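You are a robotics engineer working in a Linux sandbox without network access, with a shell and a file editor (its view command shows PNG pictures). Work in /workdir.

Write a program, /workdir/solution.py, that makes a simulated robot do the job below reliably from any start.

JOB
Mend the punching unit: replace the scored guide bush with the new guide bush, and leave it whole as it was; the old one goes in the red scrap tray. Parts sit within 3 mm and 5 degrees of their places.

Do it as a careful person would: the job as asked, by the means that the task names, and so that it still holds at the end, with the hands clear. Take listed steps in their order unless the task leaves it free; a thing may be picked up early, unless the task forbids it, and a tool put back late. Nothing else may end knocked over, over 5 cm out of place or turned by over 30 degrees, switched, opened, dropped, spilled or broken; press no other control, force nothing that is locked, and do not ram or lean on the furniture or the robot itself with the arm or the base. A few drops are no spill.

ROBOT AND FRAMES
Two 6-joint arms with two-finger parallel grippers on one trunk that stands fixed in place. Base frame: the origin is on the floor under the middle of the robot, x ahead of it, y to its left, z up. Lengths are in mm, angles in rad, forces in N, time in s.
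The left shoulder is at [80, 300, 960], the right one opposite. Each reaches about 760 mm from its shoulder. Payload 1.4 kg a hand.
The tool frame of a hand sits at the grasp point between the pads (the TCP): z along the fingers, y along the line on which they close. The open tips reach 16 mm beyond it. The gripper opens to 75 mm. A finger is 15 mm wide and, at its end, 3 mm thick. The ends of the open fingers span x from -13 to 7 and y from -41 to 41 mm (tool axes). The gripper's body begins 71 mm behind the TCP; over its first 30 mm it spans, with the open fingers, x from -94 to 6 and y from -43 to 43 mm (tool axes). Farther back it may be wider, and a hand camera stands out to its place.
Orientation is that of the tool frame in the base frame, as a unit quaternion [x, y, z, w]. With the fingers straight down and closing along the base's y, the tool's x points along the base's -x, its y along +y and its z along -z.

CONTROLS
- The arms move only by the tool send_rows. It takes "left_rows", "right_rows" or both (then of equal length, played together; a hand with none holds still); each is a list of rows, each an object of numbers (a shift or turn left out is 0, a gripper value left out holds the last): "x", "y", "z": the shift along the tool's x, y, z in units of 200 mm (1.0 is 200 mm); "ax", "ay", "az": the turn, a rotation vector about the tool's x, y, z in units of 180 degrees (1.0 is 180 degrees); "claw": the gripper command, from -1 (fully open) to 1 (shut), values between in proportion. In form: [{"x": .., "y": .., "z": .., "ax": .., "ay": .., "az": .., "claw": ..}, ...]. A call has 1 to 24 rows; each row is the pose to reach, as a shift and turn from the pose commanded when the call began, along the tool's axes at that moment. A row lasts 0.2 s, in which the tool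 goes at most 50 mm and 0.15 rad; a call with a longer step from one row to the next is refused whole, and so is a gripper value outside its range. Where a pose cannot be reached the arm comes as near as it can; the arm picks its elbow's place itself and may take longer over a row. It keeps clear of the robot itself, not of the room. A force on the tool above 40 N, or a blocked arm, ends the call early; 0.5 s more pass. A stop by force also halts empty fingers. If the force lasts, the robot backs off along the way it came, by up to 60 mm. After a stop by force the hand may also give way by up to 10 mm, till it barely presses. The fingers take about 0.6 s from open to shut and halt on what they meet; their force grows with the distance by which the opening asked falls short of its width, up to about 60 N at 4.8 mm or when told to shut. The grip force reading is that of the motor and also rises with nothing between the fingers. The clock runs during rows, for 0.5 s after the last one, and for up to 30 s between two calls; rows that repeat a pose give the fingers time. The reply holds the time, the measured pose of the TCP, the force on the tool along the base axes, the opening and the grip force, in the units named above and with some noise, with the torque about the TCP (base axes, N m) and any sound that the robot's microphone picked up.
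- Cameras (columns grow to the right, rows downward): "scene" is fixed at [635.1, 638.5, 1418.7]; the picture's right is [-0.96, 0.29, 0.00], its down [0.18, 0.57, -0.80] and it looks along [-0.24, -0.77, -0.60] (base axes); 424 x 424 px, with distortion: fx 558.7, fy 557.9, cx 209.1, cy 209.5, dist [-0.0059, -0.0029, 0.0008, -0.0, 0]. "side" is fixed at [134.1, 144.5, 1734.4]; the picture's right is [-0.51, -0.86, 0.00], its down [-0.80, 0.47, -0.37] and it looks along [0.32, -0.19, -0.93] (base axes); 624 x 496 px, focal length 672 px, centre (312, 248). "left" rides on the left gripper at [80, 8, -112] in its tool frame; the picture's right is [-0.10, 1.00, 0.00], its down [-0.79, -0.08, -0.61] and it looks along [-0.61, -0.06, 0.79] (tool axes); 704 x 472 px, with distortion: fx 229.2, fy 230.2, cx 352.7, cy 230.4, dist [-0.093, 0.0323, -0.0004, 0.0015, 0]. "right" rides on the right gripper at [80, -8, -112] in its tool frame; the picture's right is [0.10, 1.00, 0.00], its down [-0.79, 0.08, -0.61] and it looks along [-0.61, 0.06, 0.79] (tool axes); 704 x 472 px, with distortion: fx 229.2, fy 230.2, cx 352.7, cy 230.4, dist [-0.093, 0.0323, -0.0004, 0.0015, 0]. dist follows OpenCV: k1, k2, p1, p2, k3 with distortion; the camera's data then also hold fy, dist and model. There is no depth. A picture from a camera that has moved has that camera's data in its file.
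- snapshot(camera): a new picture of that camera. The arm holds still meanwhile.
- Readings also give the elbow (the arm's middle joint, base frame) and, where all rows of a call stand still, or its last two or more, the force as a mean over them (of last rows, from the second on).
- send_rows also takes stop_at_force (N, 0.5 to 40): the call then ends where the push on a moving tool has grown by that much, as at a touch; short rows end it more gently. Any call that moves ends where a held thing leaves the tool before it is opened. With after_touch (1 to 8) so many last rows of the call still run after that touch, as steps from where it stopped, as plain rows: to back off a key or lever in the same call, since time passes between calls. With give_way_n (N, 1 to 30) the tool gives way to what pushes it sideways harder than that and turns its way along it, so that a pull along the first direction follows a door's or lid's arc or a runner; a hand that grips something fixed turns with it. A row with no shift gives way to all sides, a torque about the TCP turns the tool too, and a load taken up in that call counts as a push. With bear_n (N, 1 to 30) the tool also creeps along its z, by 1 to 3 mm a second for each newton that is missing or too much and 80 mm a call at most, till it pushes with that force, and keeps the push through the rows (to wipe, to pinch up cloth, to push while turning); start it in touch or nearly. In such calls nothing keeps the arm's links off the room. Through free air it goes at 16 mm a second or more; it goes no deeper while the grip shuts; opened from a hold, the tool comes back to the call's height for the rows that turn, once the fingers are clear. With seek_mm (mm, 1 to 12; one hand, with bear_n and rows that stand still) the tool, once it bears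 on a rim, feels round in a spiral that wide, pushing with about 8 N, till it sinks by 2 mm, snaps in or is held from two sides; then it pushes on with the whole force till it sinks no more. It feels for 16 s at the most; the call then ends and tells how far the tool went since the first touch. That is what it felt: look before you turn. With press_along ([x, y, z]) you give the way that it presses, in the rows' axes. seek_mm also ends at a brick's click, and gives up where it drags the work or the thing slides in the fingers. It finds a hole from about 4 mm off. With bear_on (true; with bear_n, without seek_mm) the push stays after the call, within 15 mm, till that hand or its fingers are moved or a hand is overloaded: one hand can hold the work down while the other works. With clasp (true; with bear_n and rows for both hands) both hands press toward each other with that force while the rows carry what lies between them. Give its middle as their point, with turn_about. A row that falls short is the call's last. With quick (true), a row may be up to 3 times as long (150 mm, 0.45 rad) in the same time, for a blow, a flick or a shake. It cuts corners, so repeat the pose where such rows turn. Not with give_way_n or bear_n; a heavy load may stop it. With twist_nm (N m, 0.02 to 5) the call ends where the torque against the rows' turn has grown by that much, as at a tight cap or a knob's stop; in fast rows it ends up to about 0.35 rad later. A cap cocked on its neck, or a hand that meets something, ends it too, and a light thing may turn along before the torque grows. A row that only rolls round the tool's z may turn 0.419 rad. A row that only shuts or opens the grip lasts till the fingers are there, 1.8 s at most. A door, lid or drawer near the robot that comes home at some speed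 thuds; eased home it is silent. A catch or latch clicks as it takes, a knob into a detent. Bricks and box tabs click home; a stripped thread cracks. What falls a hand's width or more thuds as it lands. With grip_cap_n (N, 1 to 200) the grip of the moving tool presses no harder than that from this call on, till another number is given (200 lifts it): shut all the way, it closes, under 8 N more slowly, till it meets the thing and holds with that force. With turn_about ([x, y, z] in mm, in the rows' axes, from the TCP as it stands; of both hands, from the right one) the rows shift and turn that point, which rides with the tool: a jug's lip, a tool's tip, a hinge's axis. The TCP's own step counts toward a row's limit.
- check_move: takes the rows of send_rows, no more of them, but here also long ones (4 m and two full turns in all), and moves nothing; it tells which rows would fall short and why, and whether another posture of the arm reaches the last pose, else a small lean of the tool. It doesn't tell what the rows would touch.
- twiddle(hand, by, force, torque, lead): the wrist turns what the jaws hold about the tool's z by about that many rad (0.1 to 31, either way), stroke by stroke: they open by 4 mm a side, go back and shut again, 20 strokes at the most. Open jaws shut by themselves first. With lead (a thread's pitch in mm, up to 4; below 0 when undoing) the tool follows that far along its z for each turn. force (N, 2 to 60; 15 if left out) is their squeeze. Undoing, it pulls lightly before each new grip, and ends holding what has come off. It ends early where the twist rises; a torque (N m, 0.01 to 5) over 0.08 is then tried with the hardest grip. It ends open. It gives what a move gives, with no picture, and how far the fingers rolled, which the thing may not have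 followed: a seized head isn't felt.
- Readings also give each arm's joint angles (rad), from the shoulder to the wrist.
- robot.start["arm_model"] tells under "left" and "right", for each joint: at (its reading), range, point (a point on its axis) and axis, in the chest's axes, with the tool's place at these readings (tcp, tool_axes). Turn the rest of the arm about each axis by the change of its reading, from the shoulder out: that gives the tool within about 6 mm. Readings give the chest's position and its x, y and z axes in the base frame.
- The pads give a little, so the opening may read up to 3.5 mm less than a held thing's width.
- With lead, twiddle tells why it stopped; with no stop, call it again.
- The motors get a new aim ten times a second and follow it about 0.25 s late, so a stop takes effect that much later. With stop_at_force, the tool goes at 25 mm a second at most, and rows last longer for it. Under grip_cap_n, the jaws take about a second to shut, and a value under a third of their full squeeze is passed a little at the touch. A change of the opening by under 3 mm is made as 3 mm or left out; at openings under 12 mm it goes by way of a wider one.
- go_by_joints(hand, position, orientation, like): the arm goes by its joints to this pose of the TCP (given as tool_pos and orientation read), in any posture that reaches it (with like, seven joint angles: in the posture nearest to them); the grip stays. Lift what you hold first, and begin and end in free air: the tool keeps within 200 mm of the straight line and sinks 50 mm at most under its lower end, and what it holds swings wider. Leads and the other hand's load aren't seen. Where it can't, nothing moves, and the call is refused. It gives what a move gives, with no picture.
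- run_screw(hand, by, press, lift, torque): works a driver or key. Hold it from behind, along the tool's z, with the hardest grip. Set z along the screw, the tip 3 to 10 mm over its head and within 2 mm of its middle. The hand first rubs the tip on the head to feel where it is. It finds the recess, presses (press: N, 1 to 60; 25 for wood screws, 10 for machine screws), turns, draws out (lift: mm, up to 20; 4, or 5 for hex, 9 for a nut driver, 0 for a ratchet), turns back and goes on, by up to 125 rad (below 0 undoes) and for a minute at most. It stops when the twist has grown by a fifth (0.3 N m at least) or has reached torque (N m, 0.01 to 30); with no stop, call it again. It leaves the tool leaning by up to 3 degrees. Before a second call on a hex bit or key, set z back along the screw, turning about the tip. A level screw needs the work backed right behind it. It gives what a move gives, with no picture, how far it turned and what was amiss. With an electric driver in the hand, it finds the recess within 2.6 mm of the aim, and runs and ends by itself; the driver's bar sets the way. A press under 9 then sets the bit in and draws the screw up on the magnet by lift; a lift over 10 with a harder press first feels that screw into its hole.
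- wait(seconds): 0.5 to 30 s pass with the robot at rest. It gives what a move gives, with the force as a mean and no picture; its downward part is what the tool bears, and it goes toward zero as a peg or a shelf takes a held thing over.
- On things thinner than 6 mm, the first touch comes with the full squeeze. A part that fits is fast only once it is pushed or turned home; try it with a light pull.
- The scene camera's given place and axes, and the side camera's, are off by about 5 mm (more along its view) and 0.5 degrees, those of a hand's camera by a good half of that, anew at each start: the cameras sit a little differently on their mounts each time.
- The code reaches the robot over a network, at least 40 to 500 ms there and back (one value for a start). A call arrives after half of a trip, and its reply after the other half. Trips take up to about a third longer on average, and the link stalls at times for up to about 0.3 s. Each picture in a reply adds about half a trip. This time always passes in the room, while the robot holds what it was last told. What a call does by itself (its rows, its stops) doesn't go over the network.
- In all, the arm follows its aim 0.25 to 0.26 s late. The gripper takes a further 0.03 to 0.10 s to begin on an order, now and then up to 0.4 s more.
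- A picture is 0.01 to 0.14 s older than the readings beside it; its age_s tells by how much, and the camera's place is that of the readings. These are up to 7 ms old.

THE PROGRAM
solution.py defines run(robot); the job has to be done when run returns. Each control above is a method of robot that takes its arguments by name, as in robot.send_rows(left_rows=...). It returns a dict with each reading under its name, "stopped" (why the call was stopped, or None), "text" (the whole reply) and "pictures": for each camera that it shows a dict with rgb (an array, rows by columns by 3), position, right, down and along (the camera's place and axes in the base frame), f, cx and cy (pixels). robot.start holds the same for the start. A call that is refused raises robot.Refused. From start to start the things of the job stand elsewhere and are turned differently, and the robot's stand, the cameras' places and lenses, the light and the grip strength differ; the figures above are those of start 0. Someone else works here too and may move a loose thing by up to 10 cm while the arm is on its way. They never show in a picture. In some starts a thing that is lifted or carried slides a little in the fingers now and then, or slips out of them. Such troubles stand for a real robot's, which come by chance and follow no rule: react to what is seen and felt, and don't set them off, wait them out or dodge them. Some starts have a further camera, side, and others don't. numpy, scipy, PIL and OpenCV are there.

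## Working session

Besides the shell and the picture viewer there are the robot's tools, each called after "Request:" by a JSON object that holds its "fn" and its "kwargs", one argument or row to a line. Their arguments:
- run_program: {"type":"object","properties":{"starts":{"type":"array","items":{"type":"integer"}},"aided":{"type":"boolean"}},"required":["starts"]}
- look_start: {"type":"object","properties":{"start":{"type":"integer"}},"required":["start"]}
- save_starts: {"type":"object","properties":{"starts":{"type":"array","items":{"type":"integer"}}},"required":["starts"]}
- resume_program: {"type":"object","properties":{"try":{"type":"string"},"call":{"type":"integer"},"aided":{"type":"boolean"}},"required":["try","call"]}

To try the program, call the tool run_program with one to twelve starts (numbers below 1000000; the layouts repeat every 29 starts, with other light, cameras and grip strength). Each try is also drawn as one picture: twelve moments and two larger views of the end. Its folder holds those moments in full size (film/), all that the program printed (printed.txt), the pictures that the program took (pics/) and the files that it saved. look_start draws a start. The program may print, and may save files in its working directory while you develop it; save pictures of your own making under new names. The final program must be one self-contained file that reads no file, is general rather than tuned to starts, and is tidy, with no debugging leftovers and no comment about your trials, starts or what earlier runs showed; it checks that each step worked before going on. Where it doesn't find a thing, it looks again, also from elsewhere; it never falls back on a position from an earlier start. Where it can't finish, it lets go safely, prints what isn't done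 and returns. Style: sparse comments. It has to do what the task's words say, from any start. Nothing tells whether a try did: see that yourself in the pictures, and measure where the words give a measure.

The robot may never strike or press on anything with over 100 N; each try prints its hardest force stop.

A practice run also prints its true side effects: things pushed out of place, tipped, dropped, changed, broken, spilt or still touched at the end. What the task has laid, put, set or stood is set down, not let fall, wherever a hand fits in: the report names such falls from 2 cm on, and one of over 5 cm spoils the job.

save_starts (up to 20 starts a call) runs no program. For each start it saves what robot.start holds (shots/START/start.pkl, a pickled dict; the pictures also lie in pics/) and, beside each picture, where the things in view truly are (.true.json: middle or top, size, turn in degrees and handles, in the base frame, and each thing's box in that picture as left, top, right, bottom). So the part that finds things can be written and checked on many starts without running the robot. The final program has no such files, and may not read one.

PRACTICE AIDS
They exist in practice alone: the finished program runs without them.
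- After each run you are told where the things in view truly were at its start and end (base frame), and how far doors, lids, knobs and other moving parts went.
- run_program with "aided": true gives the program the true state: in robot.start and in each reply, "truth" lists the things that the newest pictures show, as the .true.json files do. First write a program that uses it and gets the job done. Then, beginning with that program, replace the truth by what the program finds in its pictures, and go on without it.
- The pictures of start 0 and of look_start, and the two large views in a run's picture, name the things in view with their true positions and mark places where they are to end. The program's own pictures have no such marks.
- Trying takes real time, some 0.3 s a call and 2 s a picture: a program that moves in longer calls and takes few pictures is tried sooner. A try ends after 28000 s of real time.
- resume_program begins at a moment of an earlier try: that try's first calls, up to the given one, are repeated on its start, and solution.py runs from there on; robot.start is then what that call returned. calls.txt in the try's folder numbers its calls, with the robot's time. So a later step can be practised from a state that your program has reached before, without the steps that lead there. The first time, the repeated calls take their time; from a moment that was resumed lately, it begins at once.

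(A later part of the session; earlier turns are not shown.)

```bash
cd /workdir && ls -la dev && wc -l dev/p*.py && cat dev/build.py
```

```text
total 3664
drwxr-xr-x 3 agent agent    4096 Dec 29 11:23 .
drwxr-xr-x 7 agent agent    4096 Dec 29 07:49 ..
-rw-r--r-- 1 agent agent    4819 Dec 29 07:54 an1.py
-rw-r--r-- 1 agent agent    1790 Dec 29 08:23 an10.py
-rw-r--r-- 1 agent agent     805 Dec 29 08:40 an11.py
-rw-r--r-- 1 agent agent    3011 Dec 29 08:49 an12.py
-rw-r--r-- 1 agent agent    1063 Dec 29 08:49 an13.py
-rw-r--r-- 1 agent agent    1503 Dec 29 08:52 an14.py
-rw-r--r-- 1 agent agent    1739 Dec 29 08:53 an15.py
-rw-r--r-- 1 agent agent    1350 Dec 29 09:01 an16.py
-rw-r--r-- 1 agent agent     962 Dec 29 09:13 an17.py
-rw-r--r-- 1 agent agent    1481 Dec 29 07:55 an2.py
-rw-r--r-- 1 agent agent     778 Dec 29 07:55 an3.py
-rw-r--r-- 1 agent agent    1673 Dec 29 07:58 an4.py
-rw-r--r-- 1 agent agent    1177 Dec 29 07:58 an5.py
-rw-r--r-- 1 agent agent    1101 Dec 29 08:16 an6.py
-rw-r--r-- 1 agent agent    1348 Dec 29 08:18 an7.py
-rw-r--r-- 1 agent agent    3489 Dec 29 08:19 an8.py
-rw-r--r-- 1 agent agent    1064 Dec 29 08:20 an9.py
-rw-r--r-- 1 agent agent    2124 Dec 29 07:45 base.py
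-rw-r--r-- 1 agent agent     433 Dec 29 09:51 build.py
-rw-r--r-- 1 agent agent    1447 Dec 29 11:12 cal.py
-rw-r--r-- 1 agent agent     909 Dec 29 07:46 e1.py
-rw-r--r-- 1 agent agent    1211 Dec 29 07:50 e2.py
-rw-r--r-- 1 agent agent    2058 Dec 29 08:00 e3.py
-rw-r--r-- 1 agent agent    3176 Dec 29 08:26 e4.py
-rw-r--r-- 1 agent agent    1694 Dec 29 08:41 e5.py
-rw-r--r-- 1 agent agent    5317 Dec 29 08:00 h0.py
-rw-r--r-- 1 agent agent    8443 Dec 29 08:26 h1.py
-rw-r--r-- 1 agent agent    1476 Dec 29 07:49 kin.py
-rw-r--r-- 1 agent agent     691 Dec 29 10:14 lag.py
-rw-r--r-- 1 agent agent     907 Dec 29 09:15 lay.py
-rw-r--r-- 1 agent agent    1474 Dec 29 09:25 lib.py
drwxr-xr-x 2 agent agent    4096 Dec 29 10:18 old
-rw-r--r-- 1 agent agent     441 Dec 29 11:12 ov.py
-rw-r--r-- 1 agent agent   10179 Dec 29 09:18 p1_core.py
-rw-r--r-- 1 agent agent   10793 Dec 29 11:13 p2_shapes.py
-rw-r--r-- 1 agent agent   12478 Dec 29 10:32 p3_hand.py
-rw-r--r-- 1 agent agent   14429 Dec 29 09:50 p4_job.py
-rw-r--r-- 1 agent agent     545 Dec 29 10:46 peck.py
-rw-r--r-- 1 agent agent     368 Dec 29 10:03 pics.py
-rw-r--r-- 1 agent agent    1071 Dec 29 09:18 s1.py
-rw-r--r-- 1 agent agent     931 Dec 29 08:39 sheet.py
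-rw-r--r-- 1 agent agent     841 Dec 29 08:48 sheet2.py
-rw-r--r-- 1 agent agent    1615 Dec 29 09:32 show.py
-rw-r--r-- 1 agent agent 3472682 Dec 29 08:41 state136.pkl
-rw-r--r-- 1 agent agent    1584 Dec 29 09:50 tape.py
-rw-r--r-- 1 agent agent     366 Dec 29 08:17 v1.py
-rw-r--r-- 1 agent agent     684 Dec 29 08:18 v2.py
-rw-r--r-- 1 agent agent     722 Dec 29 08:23 v3.py
-rw-r--r-- 1 agent agent    1114 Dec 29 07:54 vis0.py
-rw-r--r-- 1 agent agent    1169 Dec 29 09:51 x1.py
-rw-r--r-- 1 agent agent     731 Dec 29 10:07 x2.py
-rw-r--r-- 1 agent agent    1043 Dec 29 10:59 x3.py
-rw-r--r-- 1 agent agent    1511 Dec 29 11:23 x4.py
  249 dev/p1_core.py
  219 dev/p2_shapes.py
  245 dev/p3_hand.py
  333 dev/p4_job.py
   10 dev/peck.py
    6 dev/pics.py
 1062 total
import sys,re
parts=['p1_core','p2_shapes','p3_hand','p4_job']
if sys.argv[1]!='final': parts=parts+['tape']+sys.argv[2:]
s=''.join(open(f'/workdir/dev/{p}.py').read() for p in parts)
if sys.argv[1]=='final':
    s=''.join(l for l in s.splitlines(True) if not l.rstrip().endswith('#D'))
    s=re.sub(r'\n{4,}','\n\n\n',s)
open('/workdir/solution.py','w').write(s); compile(s,'solution.py','exec'); print(len(s.splitlines()),'lines')
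```

```bash
cd /workdir && cat dev/p1_core.py
```

```text
from itertools import islice
import pickle  #D

import cv2
import numpy as np
from scipy.spatial.transform import Rotation

X, Y, Z = np.eye(3)
I3 = np.eye(3)
rad = np.radians


def vec(*v):
    return np.array(v, float)


def norm(v):
    return np.linalg.norm(v, axis=-1)


def unit(v):
    return v / (norm(v)[..., None] + 1e-12)


def rot(v):
    return cv2.Rodrigues(np.asarray(v, float))[0]


def rotvec(R):
    return Rotation.from_matrix(R).as_rotvec()


def turn(a):
    return rot(Z * a)


def lean(yaw, pitch):
    """Tool axes with the fingers down, swung forward by pitch and heading along yaw."""
    return turn(yaw) @ rot(-Y * pitch) @ np.diag([-1.0, 1.0, -1.0])


def spread(shift, angle):
    return np.diag(np.r_[np.broadcast_to(shift, 3), rad(np.broadcast_to(angle, 3))] ** 2)


class Trouble(Exception):
    pass


class Picture:
    def __init__(self, pic):
        self.img = pic["rgb"].astype(np.float32)
        self.R = Rotation.from_matrix(np.column_stack([pic["right"], pic["down"], pic["along"]])).as_matrix()
        self.t = np.array(pic["position"], float)
        self.f = vec(pic["f"], pic.get("fy", pic["f"]))
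        self.c = vec(pic["cx"], pic["cy"])
        self.dist = np.array(pic.get("dist", np.zeros(5)), float)

    def project(self, P):
        Q = (P - self.t) @ self.R
        z = np.maximum(Q[..., 2], 1.0)
        x, y = Q[..., 0] / z, Q[..., 1] / z
        r = np.minimum(x * x + y * y, 9.0)
        k1, k2, p1, p2, k3 = self.dist
        g = 1 + r * (k1 + r * (k2 + r * k3))
        uv = np.stack([x * g + 2 * p1 * x * y + p2 * (r + 2 * x * x), y * g + p1 * (r + 2 * y * y) + 2 * p2 * x * y], -1)
        return np.clip(uv * self.f + self.c, -3000, 3000)

    def rays(self, uv):
        K = np.array([[self.f[0], 0, self.c[0]], [0, self.f[1], self.c[1]], [0, 0, 1]])
        xy = cv2.undistortPoints(np.asarray(uv, float).reshape(-1, 1, 2), K, self.dist).reshape(-1, 2)
        return np.c_[xy, np.ones(len(xy))] @ self.R.T

    def on_level(self, uv, z):
        d = self.rays(uv)
        return self.t + d * ((z - self.t[2]) / np.minimum(d[:, 2], -1e-3))[:, None]

    def inside(self, uv, margin=5):
        h, w = self.img.shape[:2]
        return (uv[..., 0] > margin) & (uv[..., 0] < w - 1 - margin) & (uv[..., 1] > margin) & (uv[..., 1] < h - 1 - margin)


def sample(img, uv):
    flat = uv.reshape(-1, 2).astype(np.float32)
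    grid = np.resize(flat, (len(flat) // 1024 + 1, 1024, 2))
    out = cv2.remap(img, grid, None, cv2.INTER_LINEAR, borderMode=cv2.BORDER_REPLICATE)
    return out.reshape((-1,) + img.shape[2:])[:len(flat)].reshape(uv.shape[:-1] + img.shape[2:])


# An outline has one row per point: place, tangent, way inward, colour gained inward, 1 for a thin line.
ANY, GREEN, RED = vec(0, 0, 0), vec(-1, 1, 0), vec(1, -1, 0)
DARK, YELLOW = -vec(0.3, 0.3, 0.3), vec(0, 1, -1)


def marks(P, T, D, colour, thin=0):
    cols = [np.broadcast_to(np.asarray(a, float), P.shape) for a in (P, T, D, colour)]
    return np.hstack(cols + [np.full((len(P), 1), float(thin))])


def line(a, b, inward, colour, thin=0, step=3.0, trim=2.0):
    a, b = vec(*a), vec(*b)
    length = norm(b - a)
    s = np.linspace(trim, length - trim, max(2, int(length / step)))
    return marks(a + s[:, None] * unit(b - a), unit(b - a), inward, colour, thin)


def normals(pic, edges, R, p):
    P = edges[:, :3] @ R.T + p
    uv = pic.project(P)
    along = unit(pic.project(P + 0.2 * edges[:, 3:6] @ R.T) - uv)
    n = along[:, ::-1] * (1, -1)
    n *= np.sign((n * (pic.project(P + 0.2 * edges[:, 6:9] @ R.T) - uv)).sum(1))[:, None]
    return P, uv, n


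def find_edges(pic, edges, uv, n, reach):
    """Offset along the normal, and weight, of the picture's edge that best suits each point."""
    s = np.arange(-reach - 1.5, reach + 1.6, 0.5)
    at = uv[:, None] + np.arange(s[0] - 2.5, s[-1] + 2.6, 0.5)[:, None] * n[:, None]
    side = (n[:, ::-1] * (1, -1))[:, None]
    row = sum(sample(pic.img, at + k * side) for k in (-1.2, 0, 1.2)) / 3
    colour = edges[:, None, 9:12]

    def response(row):
        step = row[:, 7:-3] + row[:, 6:-4] - row[:, 4:-6] - row[:, 3:-7]
        groove = row[:, 10:] + row[:, :-10] - 2 * row[:, 5:-5]
        change = np.where(edges[:, 12, None, None] > 0, groove, step)
        return np.where(norm(colour) > 0, (change * colour).sum(2), 0.4 * norm(change))

    e = 3 * response(row) / (row[:, 7:-3].mean(2) + row[:, 3:-7].mean(2) + row.mean((1, 2))[:, None] + 30)
    peaks = e[:, 3:-3] * (e[:, 3:-3] >= e[:, 2:-4]) * (e[:, 3:-3] >= e[:, 4:-2])
    i, k = np.arange(len(uv)), (peaks * (1 - 0.5 * (s[3:-3] / reach) ** 2)).argmax(1)
    weight = np.clip(peaks[i, k] / 0.25, 0, 1) * (peaks[i, k] > 0.06)
    # Blur shifts an edge toward its dark side, except in linear light.
    e = response((row / 255) ** 2.2)
    k = k + 1 + e[i[:, None], k[:, None] + np.arange(1, 6)].argmax(1)
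    a, b, c = e[i, k - 1], e[i, k], e[i, k + 1]
    return s[k] + 0.5 * np.clip((a - c) / (2 * np.minimum(a - 2 * b + c, -1e-9)), -0.5, 0.5), weight


def fit_pose(pic, outline, R, p, cov, pivot=None, hidden=None, reaches=(5, 3, 2, 2), start=None):
    """Pulls a body's outline onto the picture's edges. cov is the doubt in its shift and its turn about pivot."""
    pivot = p if pivot is None else pivot
    prior = np.linalg.inv(cov)
    x = np.zeros(6) if start is None else start.copy()

    def pose(x):
        Q = rot(x[3:])
        return Q @ R, pivot + Q @ (p - pivot) + x[:3]

    info, share, count = prior, 0.0, 0
    for reach in reaches:
        R1, p1 = pose(x)
        edges = outline(R1.T @ (pic.t - p1))
        P, uv, n = normals(pic, edges, R1, p1)
        seen = pic.inside(uv) if hidden is None else pic.inside(uv) & ~hidden(P)
        if seen.sum() < 8:
            return Fit(*pose(x), x, cov, 0.0, 0)
        edges, uv, n = edges[seen], uv[seen], n[seen]
        offset, weight = find_edges(pic, edges, uv, n, reach)
        goal = uv + n * offset[:, None]

        def miss(x):
            R2, p2 = pose(x)
            return ((pic.project(edges[:, :3] @ R2.T + p2) - goal) * n).sum(1)

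        for _ in range(3):
            r = miss(x)
            J = np.column_stack([(miss(x + h) - r) / h.sum() for h in np.diag([1e-2] * 3 + [1e-4] * 3)])
            w = weight / (1 + (r / max(0.5, reach / 4)) ** 2) / 0.7 ** 2
            info = J.T @ (J * w[:, None]) + prior
            x = x - np.linalg.solve(info, J.T @ (w * r) + prior @ x)
        good = (weight > 0) & (np.abs(miss(x)) < 0.9)
        share, count = good.mean(), int(good.sum())
    return Fit(*pose(x), x, np.linalg.inv(info), share, count)


class Fit:
    def __init__(self, R, p, x, cov, share, count):
        self.R, self.p, self.x, self.cov, self.share, self.count = R, p, x, cov, share, count


def sweep(pic, outline, spots, yaws=(0.0,), blur=1.0, hidden=None):
    """Scores the outline standing at each spot and yaw; yields (score, R, p), best first and well apart."""
    soft = cv2.GaussianBlur(np.log(pic.img + 12), (0, 0), blur)
    gx, gy = (cv2.Sobel(soft, -1, *d) * blur / 4 for d in ((1, 0), (0, 1)))
    spots = spots[pic.inside(pic.project(spots), -20)]
    scores = np.zeros((len(spots), len(yaws)))
    tiles = np.unique(np.floor(spots / 45), axis=0, return_inverse=True)[1].ravel()
    for tile in np.unique(tiles):
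        these = tiles == tile
        middle = spots[these].mean(0)
        for k, yaw in enumerate(yaws):
            edges = outline(turn(-yaw) @ (pic.t - middle))
            edges = edges[edges[:, 12] == 0]
            edges = edges[::len(edges) // 70 + 1]
            P, _, n = normals(pic, edges, turn(yaw), middle)
            uv = pic.project(P + (spots[these] - middle)[:, None])
            a, b = sample(gx, uv), sample(gy, uv)
            across, along = a * n[:, :1] + b * n[:, 1:], a * n[:, 1:] - b * n[:, :1]
            colour, u, v = edges[:, 9:12], (across ** 2).sum(2), (along ** 2).sum(2)
            gain = (across * colour).sum(2)
            score = np.where(norm(colour) > 0, gain / np.sqrt(gain ** 2 + (along * colour).sum(2) ** 2 + 0.05 ** 2),
                             (u - v) / (u + v + 0.07 ** 2))
            seen = pic.inside(uv, 2) if hidden is None else pic.inside(uv, 2) & ~hidden(P)
            scores[these, k] = (score * seen).sum(1) / np.maximum(seen.sum(1), 0.75 * len(edges))
    while scores.size and scores.max() > 0:
        i, k = np.unravel_index(scores.argmax(), scores.shape)
        yield scores[i, k], turn(yaws[k]), spots[i]
        scores[np.ix_(norm(spots - spots[i]) < 20, np.cos(np.array(yaws) - yaws[k]) > 0.9)] = 0


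def grid(centre, reach, step):
    x, y = (np.arange(-r, r + 0.1, step) for r in np.broadcast_to(reach, 2))
    return centre + np.stack(np.meshgrid(x, y, [0.0]), -1).reshape(-1, 3)


class Arm:
    def __init__(self, model, chest):
        keep = [i for i, a in enumerate(model["axis"]) if norm(vec(*a)) > 0.5]
        self.keep = keep
        self.q0 = vec(*model["at"])[keep]
        self.limits = np.array(model["range"])[keep]
        self.points = np.array(model["point"])[keep] + chest
        self.axes = unit(np.array(model["axis"])[keep])
        self.tcp = vec(*model["tcp"]) + chest
        self.R0 = Rotation.from_matrix(np.array(model["tool_axes"]).T).as_matrix()

    def forward(self, q):
        R, t, points, axes = I3, np.zeros(3), [], []
        for point, axis, a in zip(self.points, self.axes, q - self.q0):
            points.append(R @ point + t)
            axes.append(R @ axis)
            Q = rot(axis * a)
            t, R = t + R @ (point - Q @ point), R @ Q
        p = R @ self.tcp + t
        return p, R @ self.R0, np.vstack([np.cross(axes, p - np.array(points)).T, np.array(axes).T])

    def inverse(self, p, R, q):
        scale = vec(1, 1, 1, 200, 200, 200)
        for _ in range(40):
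            p1, R1, J = self.forward(q)
            e = np.r_[p - p1, rotvec(R @ R1.T)] * scale
            if norm(e) < 0.01:
                break
            J = J * scale[:, None]
            dq = np.linalg.solve(J.T @ J + 4 * np.eye(6), J.T @ e)
            q = np.clip(q + dq * min(1, 0.4 / np.abs(dq).max()), self.limits[:, 0], self.limits[:, 1])
        return q, norm(e)
```

```bash
cd /workdir && cat dev/p2_shapes.py
```

```text
def finger_outline(gap):
    out = []
    for s in (-1, 1):
        tip, end, corner, front, kink, heel = ((x, s * (gap / 2 + u), z) for x, u, z in (
            (6.4, 0, 13.8), (6.4, 2.5, 13.8), (-6.5, 0, 14.1), (-33.6, 0, -25), (6.5, 7.3, -12.7), (6.3, 22.1, -48)))
        out += [line(tip, end, -Z, DARK, step=0.8, trim=0.7), line(tip, corner, s * Y, DARK, step=4, trim=3),
                line(corner, front, s * Y, DARK), line(end, kink, -s * Y, DARK), line(kink, heel, -s * Y, DARK)]
    return np.vstack(out)


def circle(z, r, colour=ANY, x=0.0):
    a = np.linspace(0, 2 * np.pi, int(4 * r), endpoint=False)
    out = np.c_[np.cos(a), np.sin(a), 0 * a]
    return marks(r * out + vec(x, 0, z), np.cross(Z, out), -out, colour)


def behind_cylinder(eye, P, low, high, r):
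    d = eye - P
    ends = (vec(low, high)[:, None] - P[:, 2]) / np.where(np.abs(d[:, 2]) < 1e-6, 1e-6, d[:, 2])
    first, last = np.maximum(ends.min(0), 0), np.minimum(ends.max(0), 1)
    s = np.clip(-(P[:, :2] * d[:, :2]).sum(1) / ((d[:, :2] ** 2).sum(1) + 1e-9), first, last)
    return (first < last) & (norm(P[:, :2] + s[:, None] * d[:, :2]) < r)


def behind_box(eye, P, low, high):
    d = np.where(np.abs(eye - P) < 1e-6, 1e-6, eye - P)
    a, b = (low - P) / d, (high - P) / d
    return np.maximum(np.minimum(a, b).max(1), 0) < np.minimum(np.maximum(a, b).min(1), 1)


class Round:
    """A turned part along z: cylinders (low, high, radius, colour or None), the fingertips' level on it, bores (z, radius)."""

    def __init__(self, steps, level, bores=()):
        self.steps, self.level = steps, level
        self.low, self.high = min(s[0] for s in steps), max(s[1] for s in steps)
        self.radius = max(s[2] for s in steps)
        self.drawn = [step for step in steps if step[3] is not None]
        self.rims = np.vstack([circle(z, r) for low, high, r, _ in self.drawn for z in (low, high)[high - low < 3:]]
                              + [circle(z, r, DARK) for z, r in bores])

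    def hides(self, eye, P, grow=-0.1):
        return np.any([behind_cylinder(eye, P, low - grow, high + grow, r + grow) for low, high, r, _ in self.steps], 0)

    def aside(self, P):
        return norm(P[:, :2]) - self.radius

    def outline(self, eye):
        out = [self.rims]
        for low, high, r, colour in self.drawn:
            if high - low > 3 and norm(eye[:2]) > r:
                for s in (-1, 1):
                    way = turn(s * np.arccos(r / norm(eye[:2]))) @ unit(eye * (1, 1, 0))
                    out.append(line(r * way + low * Z, r * way + high * Z, -way, colour, step=1.8, trim=1.2))
        out = np.vstack(out)
        return out[~self.hides(eye, out[:, :3])]


class Box:
    """An upright box standing on z = 0, with further marks on its top."""

    def __init__(self, x, y, high, colour=ANY, top=()):
        self.corners = vec(x[0], y[0], 0), vec(x[1], y[1], high)
        self.low, self.high, self.colour, self.top = 0.0, high, colour, list(top)

    def hides(self, eye, P, grow=-0.1):
        return behind_box(eye, P, self.corners[0] - grow, self.corners[1] + grow)

    def aside(self, P):
        d = np.maximum(self.corners[0] - P, P - self.corners[1])[:, :2]
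        return norm(np.maximum(d, 0)) + np.minimum(d.max(1), 0)

    def outline(self, eye):
        (x0, y0, _), (x1, y1, h) = self.corners
        ring = [vec(x0, y0, 0), vec(x1, y0, 0), vec(x1, y1, 0), vec(x0, y1, 0)]
        sides = [(a, b, np.cross(Z, unit(b - a))) for a, b in zip(ring, ring[1:] + ring[:1])]
        facing = [(eye - a) @ inward < 0 for a, _, inward in sides]
        out = list(self.top)
        for i, (a, b, inward) in enumerate(sides):
            out.append(line(a + h * Z, b + h * Z, inward, ANY if facing[i] else self.colour))
            if facing[i]:
                out.append(line(a, b, Z, self.colour))
            if facing[i] != facing[i - 1]:
                out.append(line(a, a + h * Z, b - a if facing[i] else inward, self.colour))
        return np.vstack(out)


class Thing:
    """A shape and its place; p is None while the place is unknown."""

    def __init__(self, name, shape, p=None):
        self.name, self.shape, self.R, self.p = name, shape, I3, p

    def own(self, P):
        return (P - self.p) @ self.R

    def hides(self, eye, P):
        return self.shape.hides(self.own(eye), self.own(P), 1.5)

    def top(self):
        return self.p[2] + self.shape.high

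    def gap_to(self, P):
        side, above = self.shape.aside(self.own(P)), P[:, 2] - self.top()
        return np.where((side > 0) & (above > 0), np.hypot(side, above), np.maximum(side, above))


# The unit's own frame is the world: origin on the bench under the punch, y from the nose to the back, z up.
TOP, NOSE, BACK, HALF = 82.0, -25.8, 136.8, 26.0
BENCH = 740.0
FRAME = Box((-HALF, HALF), (NOSE, BACK), TOP)
HOLE = circle(30, 5.9, DARK)
BLOCK = Box((-95.7, 28.3), (-26, 26), 30, ANY, [HOLE, circle(30, 12.65, DARK, -65.7)])
TRAY = Box((-65, 65), (-50, 50), 28, RED)
OLD_BUSH = Round([(3, 38.7, 12, ANY), (38.7, 48, 17.7, ANY), (48, 55, 7.6, None)], 39.5, [(55, 5.5)])
NEW_BUSH = Round([(3, 38.7, 12, YELLOW), (38.7, 48, 17.7, YELLOW), (48, 55, 7.6, None)], 39.5, [(55, 5.5)])
SPRING = Round([(1.2, 34, 15.75, RED)], 10, [(34, 8.4)])
PUNCH = Round([(0.8, 80, 4.95, ANY), (80, 90, 16.8, ANY), (90, 101.7, 11, DARK), (101.7, 103.7, 9.4, DARK)], 81)
HEAD = Round([(0, 11.7, 10.85, DARK), (11.7, 13.7, 9.4, DARK)], 0)
PARKED = Round([(30, 40, 16.7, ANY), (40, 96, 4.95, ANY), (96, 107.7, 10.85, DARK), (107.7, 109.7, 9.4, DARK)], 31)
STACK = Round([(82, 92, 18, ANY), (92, 126, 15.8, RED), (126, 136, 17, ANY), (136, 150, 11, DARK)], 127)


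def frame_outline(eye):
    s = 1.0 if eye[0] > 0 else -1.0
    far, rim, face = -s * 24.9, s * 25.25, s * HALF
    out = [line((far, NOSE, TOP), (far, BACK, TOP), s * X, GREEN), line((rim, NOSE, 81.25), (rim, BACK, 81.25), Z, GREEN, 1)]
    if eye[1] < BACK:
        out.append(line((far, BACK, TOP), (-far, BACK, TOP), -Y, GREEN))
    if eye[1] > NOSE:
        out.append(line((far, NOSE, TOP), (-far, NOSE, TOP), Y, GREEN))
    if abs(eye[0]) > HALF + 15:
        out += [line((face, 135.5, 1), (face, 135.5, 80.5), -Y, GREEN), line((face, -24.4, 0.8), (face, 135.5, 0.8), Z, GREEN),
                line((face, -24.5, 52), (face, -24.5, 80.5), Y, GREEN), line((face, -24.3, 1), (face, -24.3, 26), Y, GREEN),
                line((rim, NOSE, 27.7), (rim, 66, 27.7), Z, GREEN, 1)]
        if s < 0:
            out += [line((face, 66, 24), (face, 122, 24), -Z, -DARK), line((face, 66, 4.3), (face, 66, 24), Y, -DARK),
                    line((face, 121.9, 4.3), (face, 121.9, 24), -Y, -DARK)]
    return np.vstack(out)


def seek_frame(pic, hidden, reach=56):
    """Rough shift and turn of the frame's outline that best fits the green in the picture."""
    soft = cv2.GaussianBlur(pic.img, (0, 0), 1)
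    green = np.clip((soft[..., 1] - soft[..., 0]) / (soft.sum(2) + 20) * 10, 0, 1)
    green = cv2.GaussianBlur(green, (0, 0), 2)
    edges = frame_outline(pic.t)
    edges = edges[(edges[:, 12] == 0) & (edges[:, 10] == 1) & ~hidden(edges[:, :3])]
    middle = vec(0, 55, 50)
    sight = unit(middle - pic.t)
    shifts = np.mgrid[-reach:reach + 1:2, -reach:reach + 1:2].reshape(2, -1).T
    found = []
    for roll in rad([-8, -4, 0, 4, 8]):
        for depth in (-24, -12, 0, 12, 24):
            R = rot(sight * roll)
            p = middle - R @ middle + sight * depth
            _, uv, n = normals(pic, edges, R, p)
            at = uv + shifts[:, None]
            score = (sample(green, at + 3 * n) - sample(green, at - 3 * n)).mean(1)
            centre = pic.project(middle) + shifts[score.argmax()]
            swing = rot(np.cross(sight, unit(pic.rays(centre)[0])))
            found.append((score.max(), swing @ R, pic.t + swing @ (p - pic.t)))
    return [f[1:] for f in sorted(found, key=lambda f: -f[0])[:4]]


def unit_outline(eye):
    frame, stack = frame_outline(eye), STACK.outline(eye)
    return np.vstack([frame[~STACK.hides(eye, frame[:, :3])], stack[np.abs(stack[:, 5]) > 0.5]])


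def find_unit(pic, hidden):
    """The unit's best fit anywhere on the bench, for a picture placed in the base frame."""
    soft = cv2.GaussianBlur(pic.img, (0, 0), 2)
    green = (soft[..., 1] - np.maximum(soft[..., 0], soft[..., 2])) / (soft.sum(2) + 20)
    spots = grid(vec(450, 0, BENCH), (400, 750), 8)
    uv = pic.project(spots + 60 * Z)
    spots = spots[pic.inside(uv) & (sample(cv2.dilate(green, np.ones((9, 9))), uv) > 0.02)]
    fits = []
    for score, R, p in islice(sweep(pic, unit_outline, spots, rad(np.arange(0, 360, 10)), 2.5, hidden), 5):
        fit = fit_pose(pic, frame_outline, R, p, spread(15, 4), p + R @ vec(0, 55, 50),
                       lambda P: hidden(P) | STACK.hides((pic.t - p) @ R, (P - p) @ R, 2), (8, 6, 4, 3, 2))
        fit.score = score  #D
        if score > 0.55 and fit.share > 0.78 and fit.count > 120:
            fits.append(fit)
    return max(fits, key=lambda f: f.count * f.share, default=None)


def tint(pic, spots, r, z, hue):
    """How much more of a hue there is in a ring at each spot than round about it."""
    inner, outer = (np.log(sample(pic.img, pic.project(spots[..., None, :] + ring[::len(ring) // 16, :3])) + 8) @ hue
                    for ring in (circle(z, r), circle(0, 2 * r + 30)))
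    return inner.mean(-1) - np.median(outer, -1)


def seek(pic, shape, centre, reach, hidden):
    """The best fit of an upright shape within reach of centre, or None."""
    blur = max(1.0, 300 / norm(centre - pic.t))
    if shape is BLOCK:
        holes = islice(sweep(pic, lambda eye: HOLE, grid(centre, reach, 2), blur=0.8 * blur, hidden=hidden), 8)
        yaws = rad(np.arange(0, 360, 4))
        found = [c for _, _, p in holes for c in islice(sweep(pic, shape.outline, p[None], yaws, 1.2 * blur, hidden), 1)]
        least = 0.56
    elif shape is TRAY:
        spots = grid(centre, reach, 6)
        spots = spots[tint(pic, spots, 32, 15, RED) > 0.2]
        found, least = list(islice(sweep(pic, shape.outline, spots, rad(np.arange(0, 180, 6)), 2 * blur, hidden), 2)), 0.6
    else:
        spots = grid(centre, reach, 3 if reach > 30 else 1.5)
        if shape is NEW_BUSH:
            spots = spots[tint(pic, spots, 13, 48, YELLOW) > 0.15]
        found, least = list(islice(sweep(pic, shape.outline, spots, blur=blur, hidden=hidden), 2)), 0.42
    for score, R, p in sorted(found, key=lambda c: -c[0])[:2]:
        fit = fit_pose(pic, shape.outline, R, p, spread((4, 4, 0.2), (0.1, 0.1, 3)), None, hidden, (4, 3, 2, 2))
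        pic.log['notes'].append(('seek', round(score, 2), round(fit.share, 2), fit.count, fit.p.round(1)))  #D
        if score > least and fit.share > (0.3 if shape is TRAY else 0.45):
            return fit
    return None
```

```bash
cd /workdir && cat dev/p3_hand.py
```

```text
LOG = []  #D
PLAY = vec(3, 15, 11, 11, 5, 6) / 1000
COARSE = vec(0, 6, 0, 0, 6, 10) / 1000


def hand_points(gap):
    """Points on the outside of fingers, gripper and camera, in the tool frame."""
    rings = ((16, -4, 3), (6, -13, 5), (-4, -20, 6), (-14, -27, 8), (-25, -34, 13), (-37, -48, 18), (-48, -62, 22), (-60, -78, 22))
    points = [(x, s * (gap / 2 + u), z) for z, front, wide in rings for s in (-1, 1)
              for x, u in ((7, 0), (7, wide), (front, 0), (front, wide / 2), (front / 2, wide))]
    points += [(x, y, z) for x in (7, -25, -60, -94) for y in (-45, -20, 0, 20, 45) for z in (-71, -101)]
    points += [(x, y, z) for x, z in ((35, -100), (62, -95), (85, -88), (103, -103), (105, -125)) for y in (-28, -10, 10, 28)]
    return np.array(points, float)


def behind_hand(eye, P, gap):
    hidden = behind_box(eye, P, vec(-94, -60, -101), vec(10, 60, -58))
    for s in (-1, 1):
        for front, wide, back, tip in ((-8, 6, -14, 16), (-20, 9, -14, 4), (-36, 15, -30, -10), (-62, 22, -60, -24)):
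            y = sorted((s * (gap / 2 - 1), s * (gap / 2 + wide)))
            hidden |= behind_box(eye, P, vec(front, y[0], back), vec(8, y[1], tip))
    return hidden


def between(start, end, step):
    """Poses on the straight way to end."""
    (p0, R0), (p1, R1) = start, end
    twist = rotvec(R1 @ R0.T)
    n = int(max(norm(p1 - p0) / step, norm(twist) / 0.09)) + 1
    return [(p0 + (p1 - p0) * k / n, rot(twist * k / n) @ R0) for k in range(1, n + 1)]


class Hand:
    """One arm. Its readings are tied to the world by an error (shift, turn) and the unit's place (yaw, origin)."""

    def __init__(self, robot, side, things):
        self.robot, self.side, self.things = robot, side, things
        self.arm = Arm(robot.start["arm_model"][side], vec(*robot.start["chest position"]))
        self.shoulder = self.arm.points[0]
        self.take(robot.start)
        self.aim, self.goal, self.lead, self.trim = self.q, self.q, np.zeros(6), np.zeros(6)
        self.state = np.zeros(10)
        self.doubt = np.diag(np.r_[[8.0] * 3, rad([3, 3, 3, 5]), 35, 35, 8] ** 2)
        self.last_look, self.held = self.p, None
        pic = Picture(robot.start["pictures"][side])
        self.cam_R, self.cam_t = self.R.T @ pic.R, self.R.T @ (pic.t - self.p)
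        self.mount, self.mount_looks = Fit(I3, np.zeros(3), np.zeros(6), spread(3.5, 0.3), 0, 0), 0
        self.calibrate(pic)

    def calibrate(self, pic):
        """Finds how the camera sits on its mount from the open fingers in its picture."""
        pic.R, pic.t = self.cam_R, self.cam_t
        edges, start, reaches = finger_outline(74.85), None, (2, 2)
        if not self.mount_looks:
            light = cv2.GaussianBlur(np.log(pic.img.mean(2) + 10), (0, 0), 1)
            _, _, n = normals(pic, edges, I3, np.zeros(3))
            shifts = np.mgrid[-10:11:2, -10:11, -9:10:3].reshape(3, -1).T
            uv = pic.project(edges[:, :3] + shifts[:, None])
            best = (sample(light, uv - 2 * n) - sample(light, uv + 2 * n)).mean(1).argmax()
            start, reaches = np.r_[shifts[best], 0.0, 0.0, 0.0], (4, 2, 2)
        fit = fit_pose(pic, lambda eye: edges, self.mount.R, self.mount.p, self.mount.cov, None, None, reaches, start)
        if fit.share > 0.7:
            self.mount, self.mount_looks = fit, self.mount_looks + 1
        LOG.append(('mount', self.side, fit.p, rotvec(fit.R), fit.share))  #D

    def take(self, reply):
        self.reply = reply  #D
        self.p = vec(*reply[self.side + "_tool_pos"])
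        self.R = Rotation.from_quat(reply[self.side + "_orientation"]).as_matrix()
        self.q = self.arm.inverse(self.p, self.R, vec(*reply[self.side + "_joint angles"])[self.arm.keep])[0]
        self.gap = reply[self.side + "_finger_gap"]

    def swing(self, p):
        return turn(np.arctan2(p[1] - self.shoulder[1], p[0] - self.shoulder[0]))

    def to_world(self, p, R, state=None):
        e = self.state if state is None else state
        A, W = self.swing(p), turn(-e[6])
        return W @ (p + A @ e[:3] - e[7:]), W @ rot(A @ e[3:6]) @ R

    def to_read(self, p, R):
        e = self.state
        true = turn(e[6]) @ p + e[7:]
        A = self.swing(true - self.swing(true) @ e[:3])
        return true - A @ e[:3], rot(-A @ e[3:6]) @ turn(e[6]) @ R

    def pose(self):
        return self.to_world(self.p, self.R)

    def heading(self, p):
        d = p - turn(-self.state[6]) @ (self.shoulder - self.state[7:])
        return np.arctan2(d[1], d[0])

    def reaches(self, p, R):
        q, miss = self.arm.inverse(*self.to_read(p, R), self.q)
        return miss < 1 and q[2] > 0.8 and min((q - self.arm.limits[:, 0]).min(), (self.arm.limits[:, 1] - q).min()) > 0.07

    def eased(self, p, R):
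        """The orientation nearest to R, leaning along the arm, in which p can be reached."""
        across = turn(self.heading(p)) @ -Y
        for a in sorted(range(-21, 43, 3), key=abs):
            if self.reaches(p, rot(across * rad(a)) @ R):
                return rot(across * rad(a)) @ R
        raise Trouble("a place is out of the arm's reach")

    def send(self, aims, gap=None):
        """Plays the joints' aims. False if the arm was stopped or fell short."""
        fine = []
        for a, b in zip([self.aim] + aims, aims):
            (p0, R0, _), (p1, R1, _) = self.arm.forward(a), self.arm.forward(b)
            n = int(max(norm(p1 - p0) / 36, norm(rotvec(R1 @ R0.T)) / 0.12)) + 1
            fine += [a + (b - a) * k / n for k in range(1, n + 1)]
        for i in range(0, len(fine), 24):
            p0, R0, _ = self.arm.forward(self.aim)
            rows = []
            for self.aim in fine[i:i + 24]:
                p, R, _ = self.arm.forward(self.aim)
                rows.append(dict(zip(("x", "y", "z", "ax", "ay", "az"), np.r_[(p - p0) @ R0 / 200, rotvec(R0.T @ R) / np.pi].tolist())))
                if gap is not None:
                    rows[-1]["claw"] = float(1 - gap / 37.5)
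            reply = self.robot.send_rows(**{self.side + "_rows": rows})
            self.take(reply)
            LOG.append(('send', self.side, reply, p, R, self.pose(), {}, len(rows), self.trim.copy()))  #D
            if reply["stopped"] or "out of reach" in reply["text"]:
                self.aim = self.goal = self.q
                return False
        return True

    def jaws(self, gap):
        return self.send([self.aim] * 3, gap)

    def follow(self, poses, gap=None, gain=0.5):
        """Goes through poses, leading each joint by its friction; gain is the share of the miss that later aims make up for."""
        aims = []
        for pose in poses:
            q = self.arm.inverse(*self.to_read(*pose), self.goal)[0]
            self.lead, self.goal = np.clip(self.lead + 3 * (q - self.goal), -PLAY, PLAY), q
            aims.append(q + self.lead + self.trim)
        if not self.send(aims, gap):
            return False
        # Base, elbow and wrist pitch stand in for the other joints, which would jump over small misses.
        miss, (_, R, J) = self.goal - self.q, self.arm.forward(self.q)
        J = J[:3] + np.cross(J[3:].T, R @ self.held.in_p if self.held else np.zeros(3)).T
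        small = np.clip(miss, -COARSE, COARSE)
        miss[[0, 2, 3]] += np.linalg.lstsq(J[:, [0, 2, 3]], J @ small, rcond=0.03)[0]
        self.trim = np.clip(self.trim + gain * (miss - small), -0.035, 0.035)
        return True

    def planned(self):
        return self.to_world(*self.arm.forward(self.goal)[:2])

    def move(self, p, R, step=4.0, gain=0.5):
        return self.follow(between(self.planned(), (p, R), step), gain=gain)

    def floor(self, p, R, margin=18):
        """The lowest height of the TCP over p at which hand and load stay clear of everything."""
        P = hand_points(self.gap)
        if self.held:
            P = np.vstack([P, self.held.shape.rims[::8, :3] @ self.held.in_R.T + self.held.in_p])
        P = P @ R.T + p * (1, 1, 0)
        heights = [-P[:, 2].min()]
        for thing in self.things:
            if thing is not self.held and thing.p is not None:
                heights += list(thing.top() - P[thing.shape.aside(thing.own(P)) < margin, 2])
        return max(heights) + margin

    def travel(self, p, R, gap=None):
        """Goes over everything in the way to p, or to the lowest clear place above it."""
        p0, R0 = self.pose()
        poses = [(p0, R0)] + between((p0, R0), (p, R), 20)
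        z = np.array([self.floor(*pose) for pose in poses])
        z = np.array([max(z[max(k - 2, 0):k + 3].max(), pose[0][2]) for k, pose in enumerate(poses)])
        z = np.minimum(np.maximum.accumulate(z), np.maximum.accumulate(z[::-1])[::-1])
        if z[0] > p0[2] + 6:
            self.rise(z[0] - p0[2])
        places = [vec(*a[:2], h) for (a, _), h in zip(poses, z)] + [vec(*p[:2], max(p[2], self.floor(p, R)))]
        poses = [(a, self.eased(a, A)) for a, (_, A) in zip(places, poses + poses[-1:])][1:]
        if not self.follow([pose for pair in zip([self.pose()] + poses, poses) for pose in between(*pair, 30)], gap):
            raise Trouble("the arm was stopped on its way")

    def rise(self, height):
        p, R = self.pose()
        self.move(p + height * Z, self.eased(p + height * Z, R), 8)

    def hider(self, pic, but=None):
        def hidden(P):
            out = behind_hand(pic.eye, (P - pic.tcp) @ pic.axes, self.gap)
            for thing in self.things:
                if thing is not but and thing.p is not None:
                    out |= thing.hides(pic.t, P)
            return out
        return hidden

    def place(self, pic, state):
        pic.tcp, pic.axes = self.to_world(*pic.read, state)
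        pic.R, pic.t = pic.axes @ pic.tilt, pic.tcp + pic.axes @ pic.eye
        if self.held:
            self.held.R, self.held.p = pic.axes @ self.held.in_R, pic.tcp + pic.axes @ self.held.in_p
        return pic.tcp, pic.axes

    def snapshot(self):
        raw = self.robot.snapshot(camera=self.side)
        pic = Picture(raw["pictures"][self.side])
        pic.raw = raw  #D
        R = pic.R @ self.cam_R.T
        pic.read = pic.t - R @ self.cam_t, R
        if self.gap > 74 and self.mount_looks < 5:
            self.calibrate(pic)
        pic.tilt, pic.eye = self.mount.R.T @ self.cam_R, self.mount.R.T @ (self.cam_t - self.mount.p)
        self.place(pic, self.state)
        return pic

    def look(self, tag='', pic=None):
        """A picture, placed in the world by the frame's edges in it."""
        pic = pic or self.snapshot()
        moved, self.last_look = norm(pic.read[0] - self.last_look), pic.read[0]
        self.doubt += np.diag(np.r_[[1.2 + 0.02 * moved] * 3, rad([0.15 + 0.004 * moved] * 3), 0.001, 0.1, 0.1, 0] ** 2)
        steps = np.diag([1e-2] * 3 + [1e-4] * 4 + [1e-2] * 3)
        near = [self.place(pic, self.state + h) for h in steps]
        tcp, axes = self.place(pic, self.state)
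        H = -np.column_stack([np.r_[a - tcp, rotvec(A @ axes.T)] / h.sum() for (a, A), h in zip(near, steps)])
        cov, hidden = H @ self.doubt @ H.T, self.hider(pic, self.things[0])
        fit = fit_pose(pic, frame_outline, I3, np.zeros(3), cov, tcp, hidden, (7, 4, 2, 2))
        if fit.share < 0.78:
            for R, p in seek_frame(pic, hidden):
                start = np.r_[p - tcp + R @ tcp, rotvec(R)]
                other = fit_pose(pic, frame_outline, I3, np.zeros(3), cov, tcp, hidden, (8, 5, 3, 2, 2), start)
                fit = other if other.count > fit.count else fit
        pic.placed = fit.share > 0.62 and fit.count > 30
        if pic.placed:
            gain = self.doubt @ H.T @ np.linalg.inv(cov)
            true_p, true_R = tcp - fit.R.T @ fit.x[:3], fit.R.T @ axes
            for _ in range(3):
                a, A = self.place(pic, self.state)
                self.state = self.state - gain @ np.r_[true_p - a, rotvec(true_R @ A.T)]
            self.doubt = self.doubt - gain @ (cov - fit.cov) @ gain.T
        self.place(pic, self.state)
        self.note(pic, tag, fit)  #D
        return pic

    def note(self, pic, tag, fit=None):  #D
        pic.log = dict(R=pic.R, t=pic.t, tcp=pic.tcp, axes=pic.axes, share=fit.share if fit else 0, count=fit.count if fit else 0, state=self.state.copy(), p=pic.read[0], Rr=pic.read[1], gap=self.gap, eye=pic.eye, tilt=pic.tilt, side=self.side, things={t.name: (t.R, t.p) for t in self.things}, held=self.held and self.held.name, notes=[])  #D
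        LOG.append(('look', tag, pic.raw, self.reply, pic.log))  #D
```

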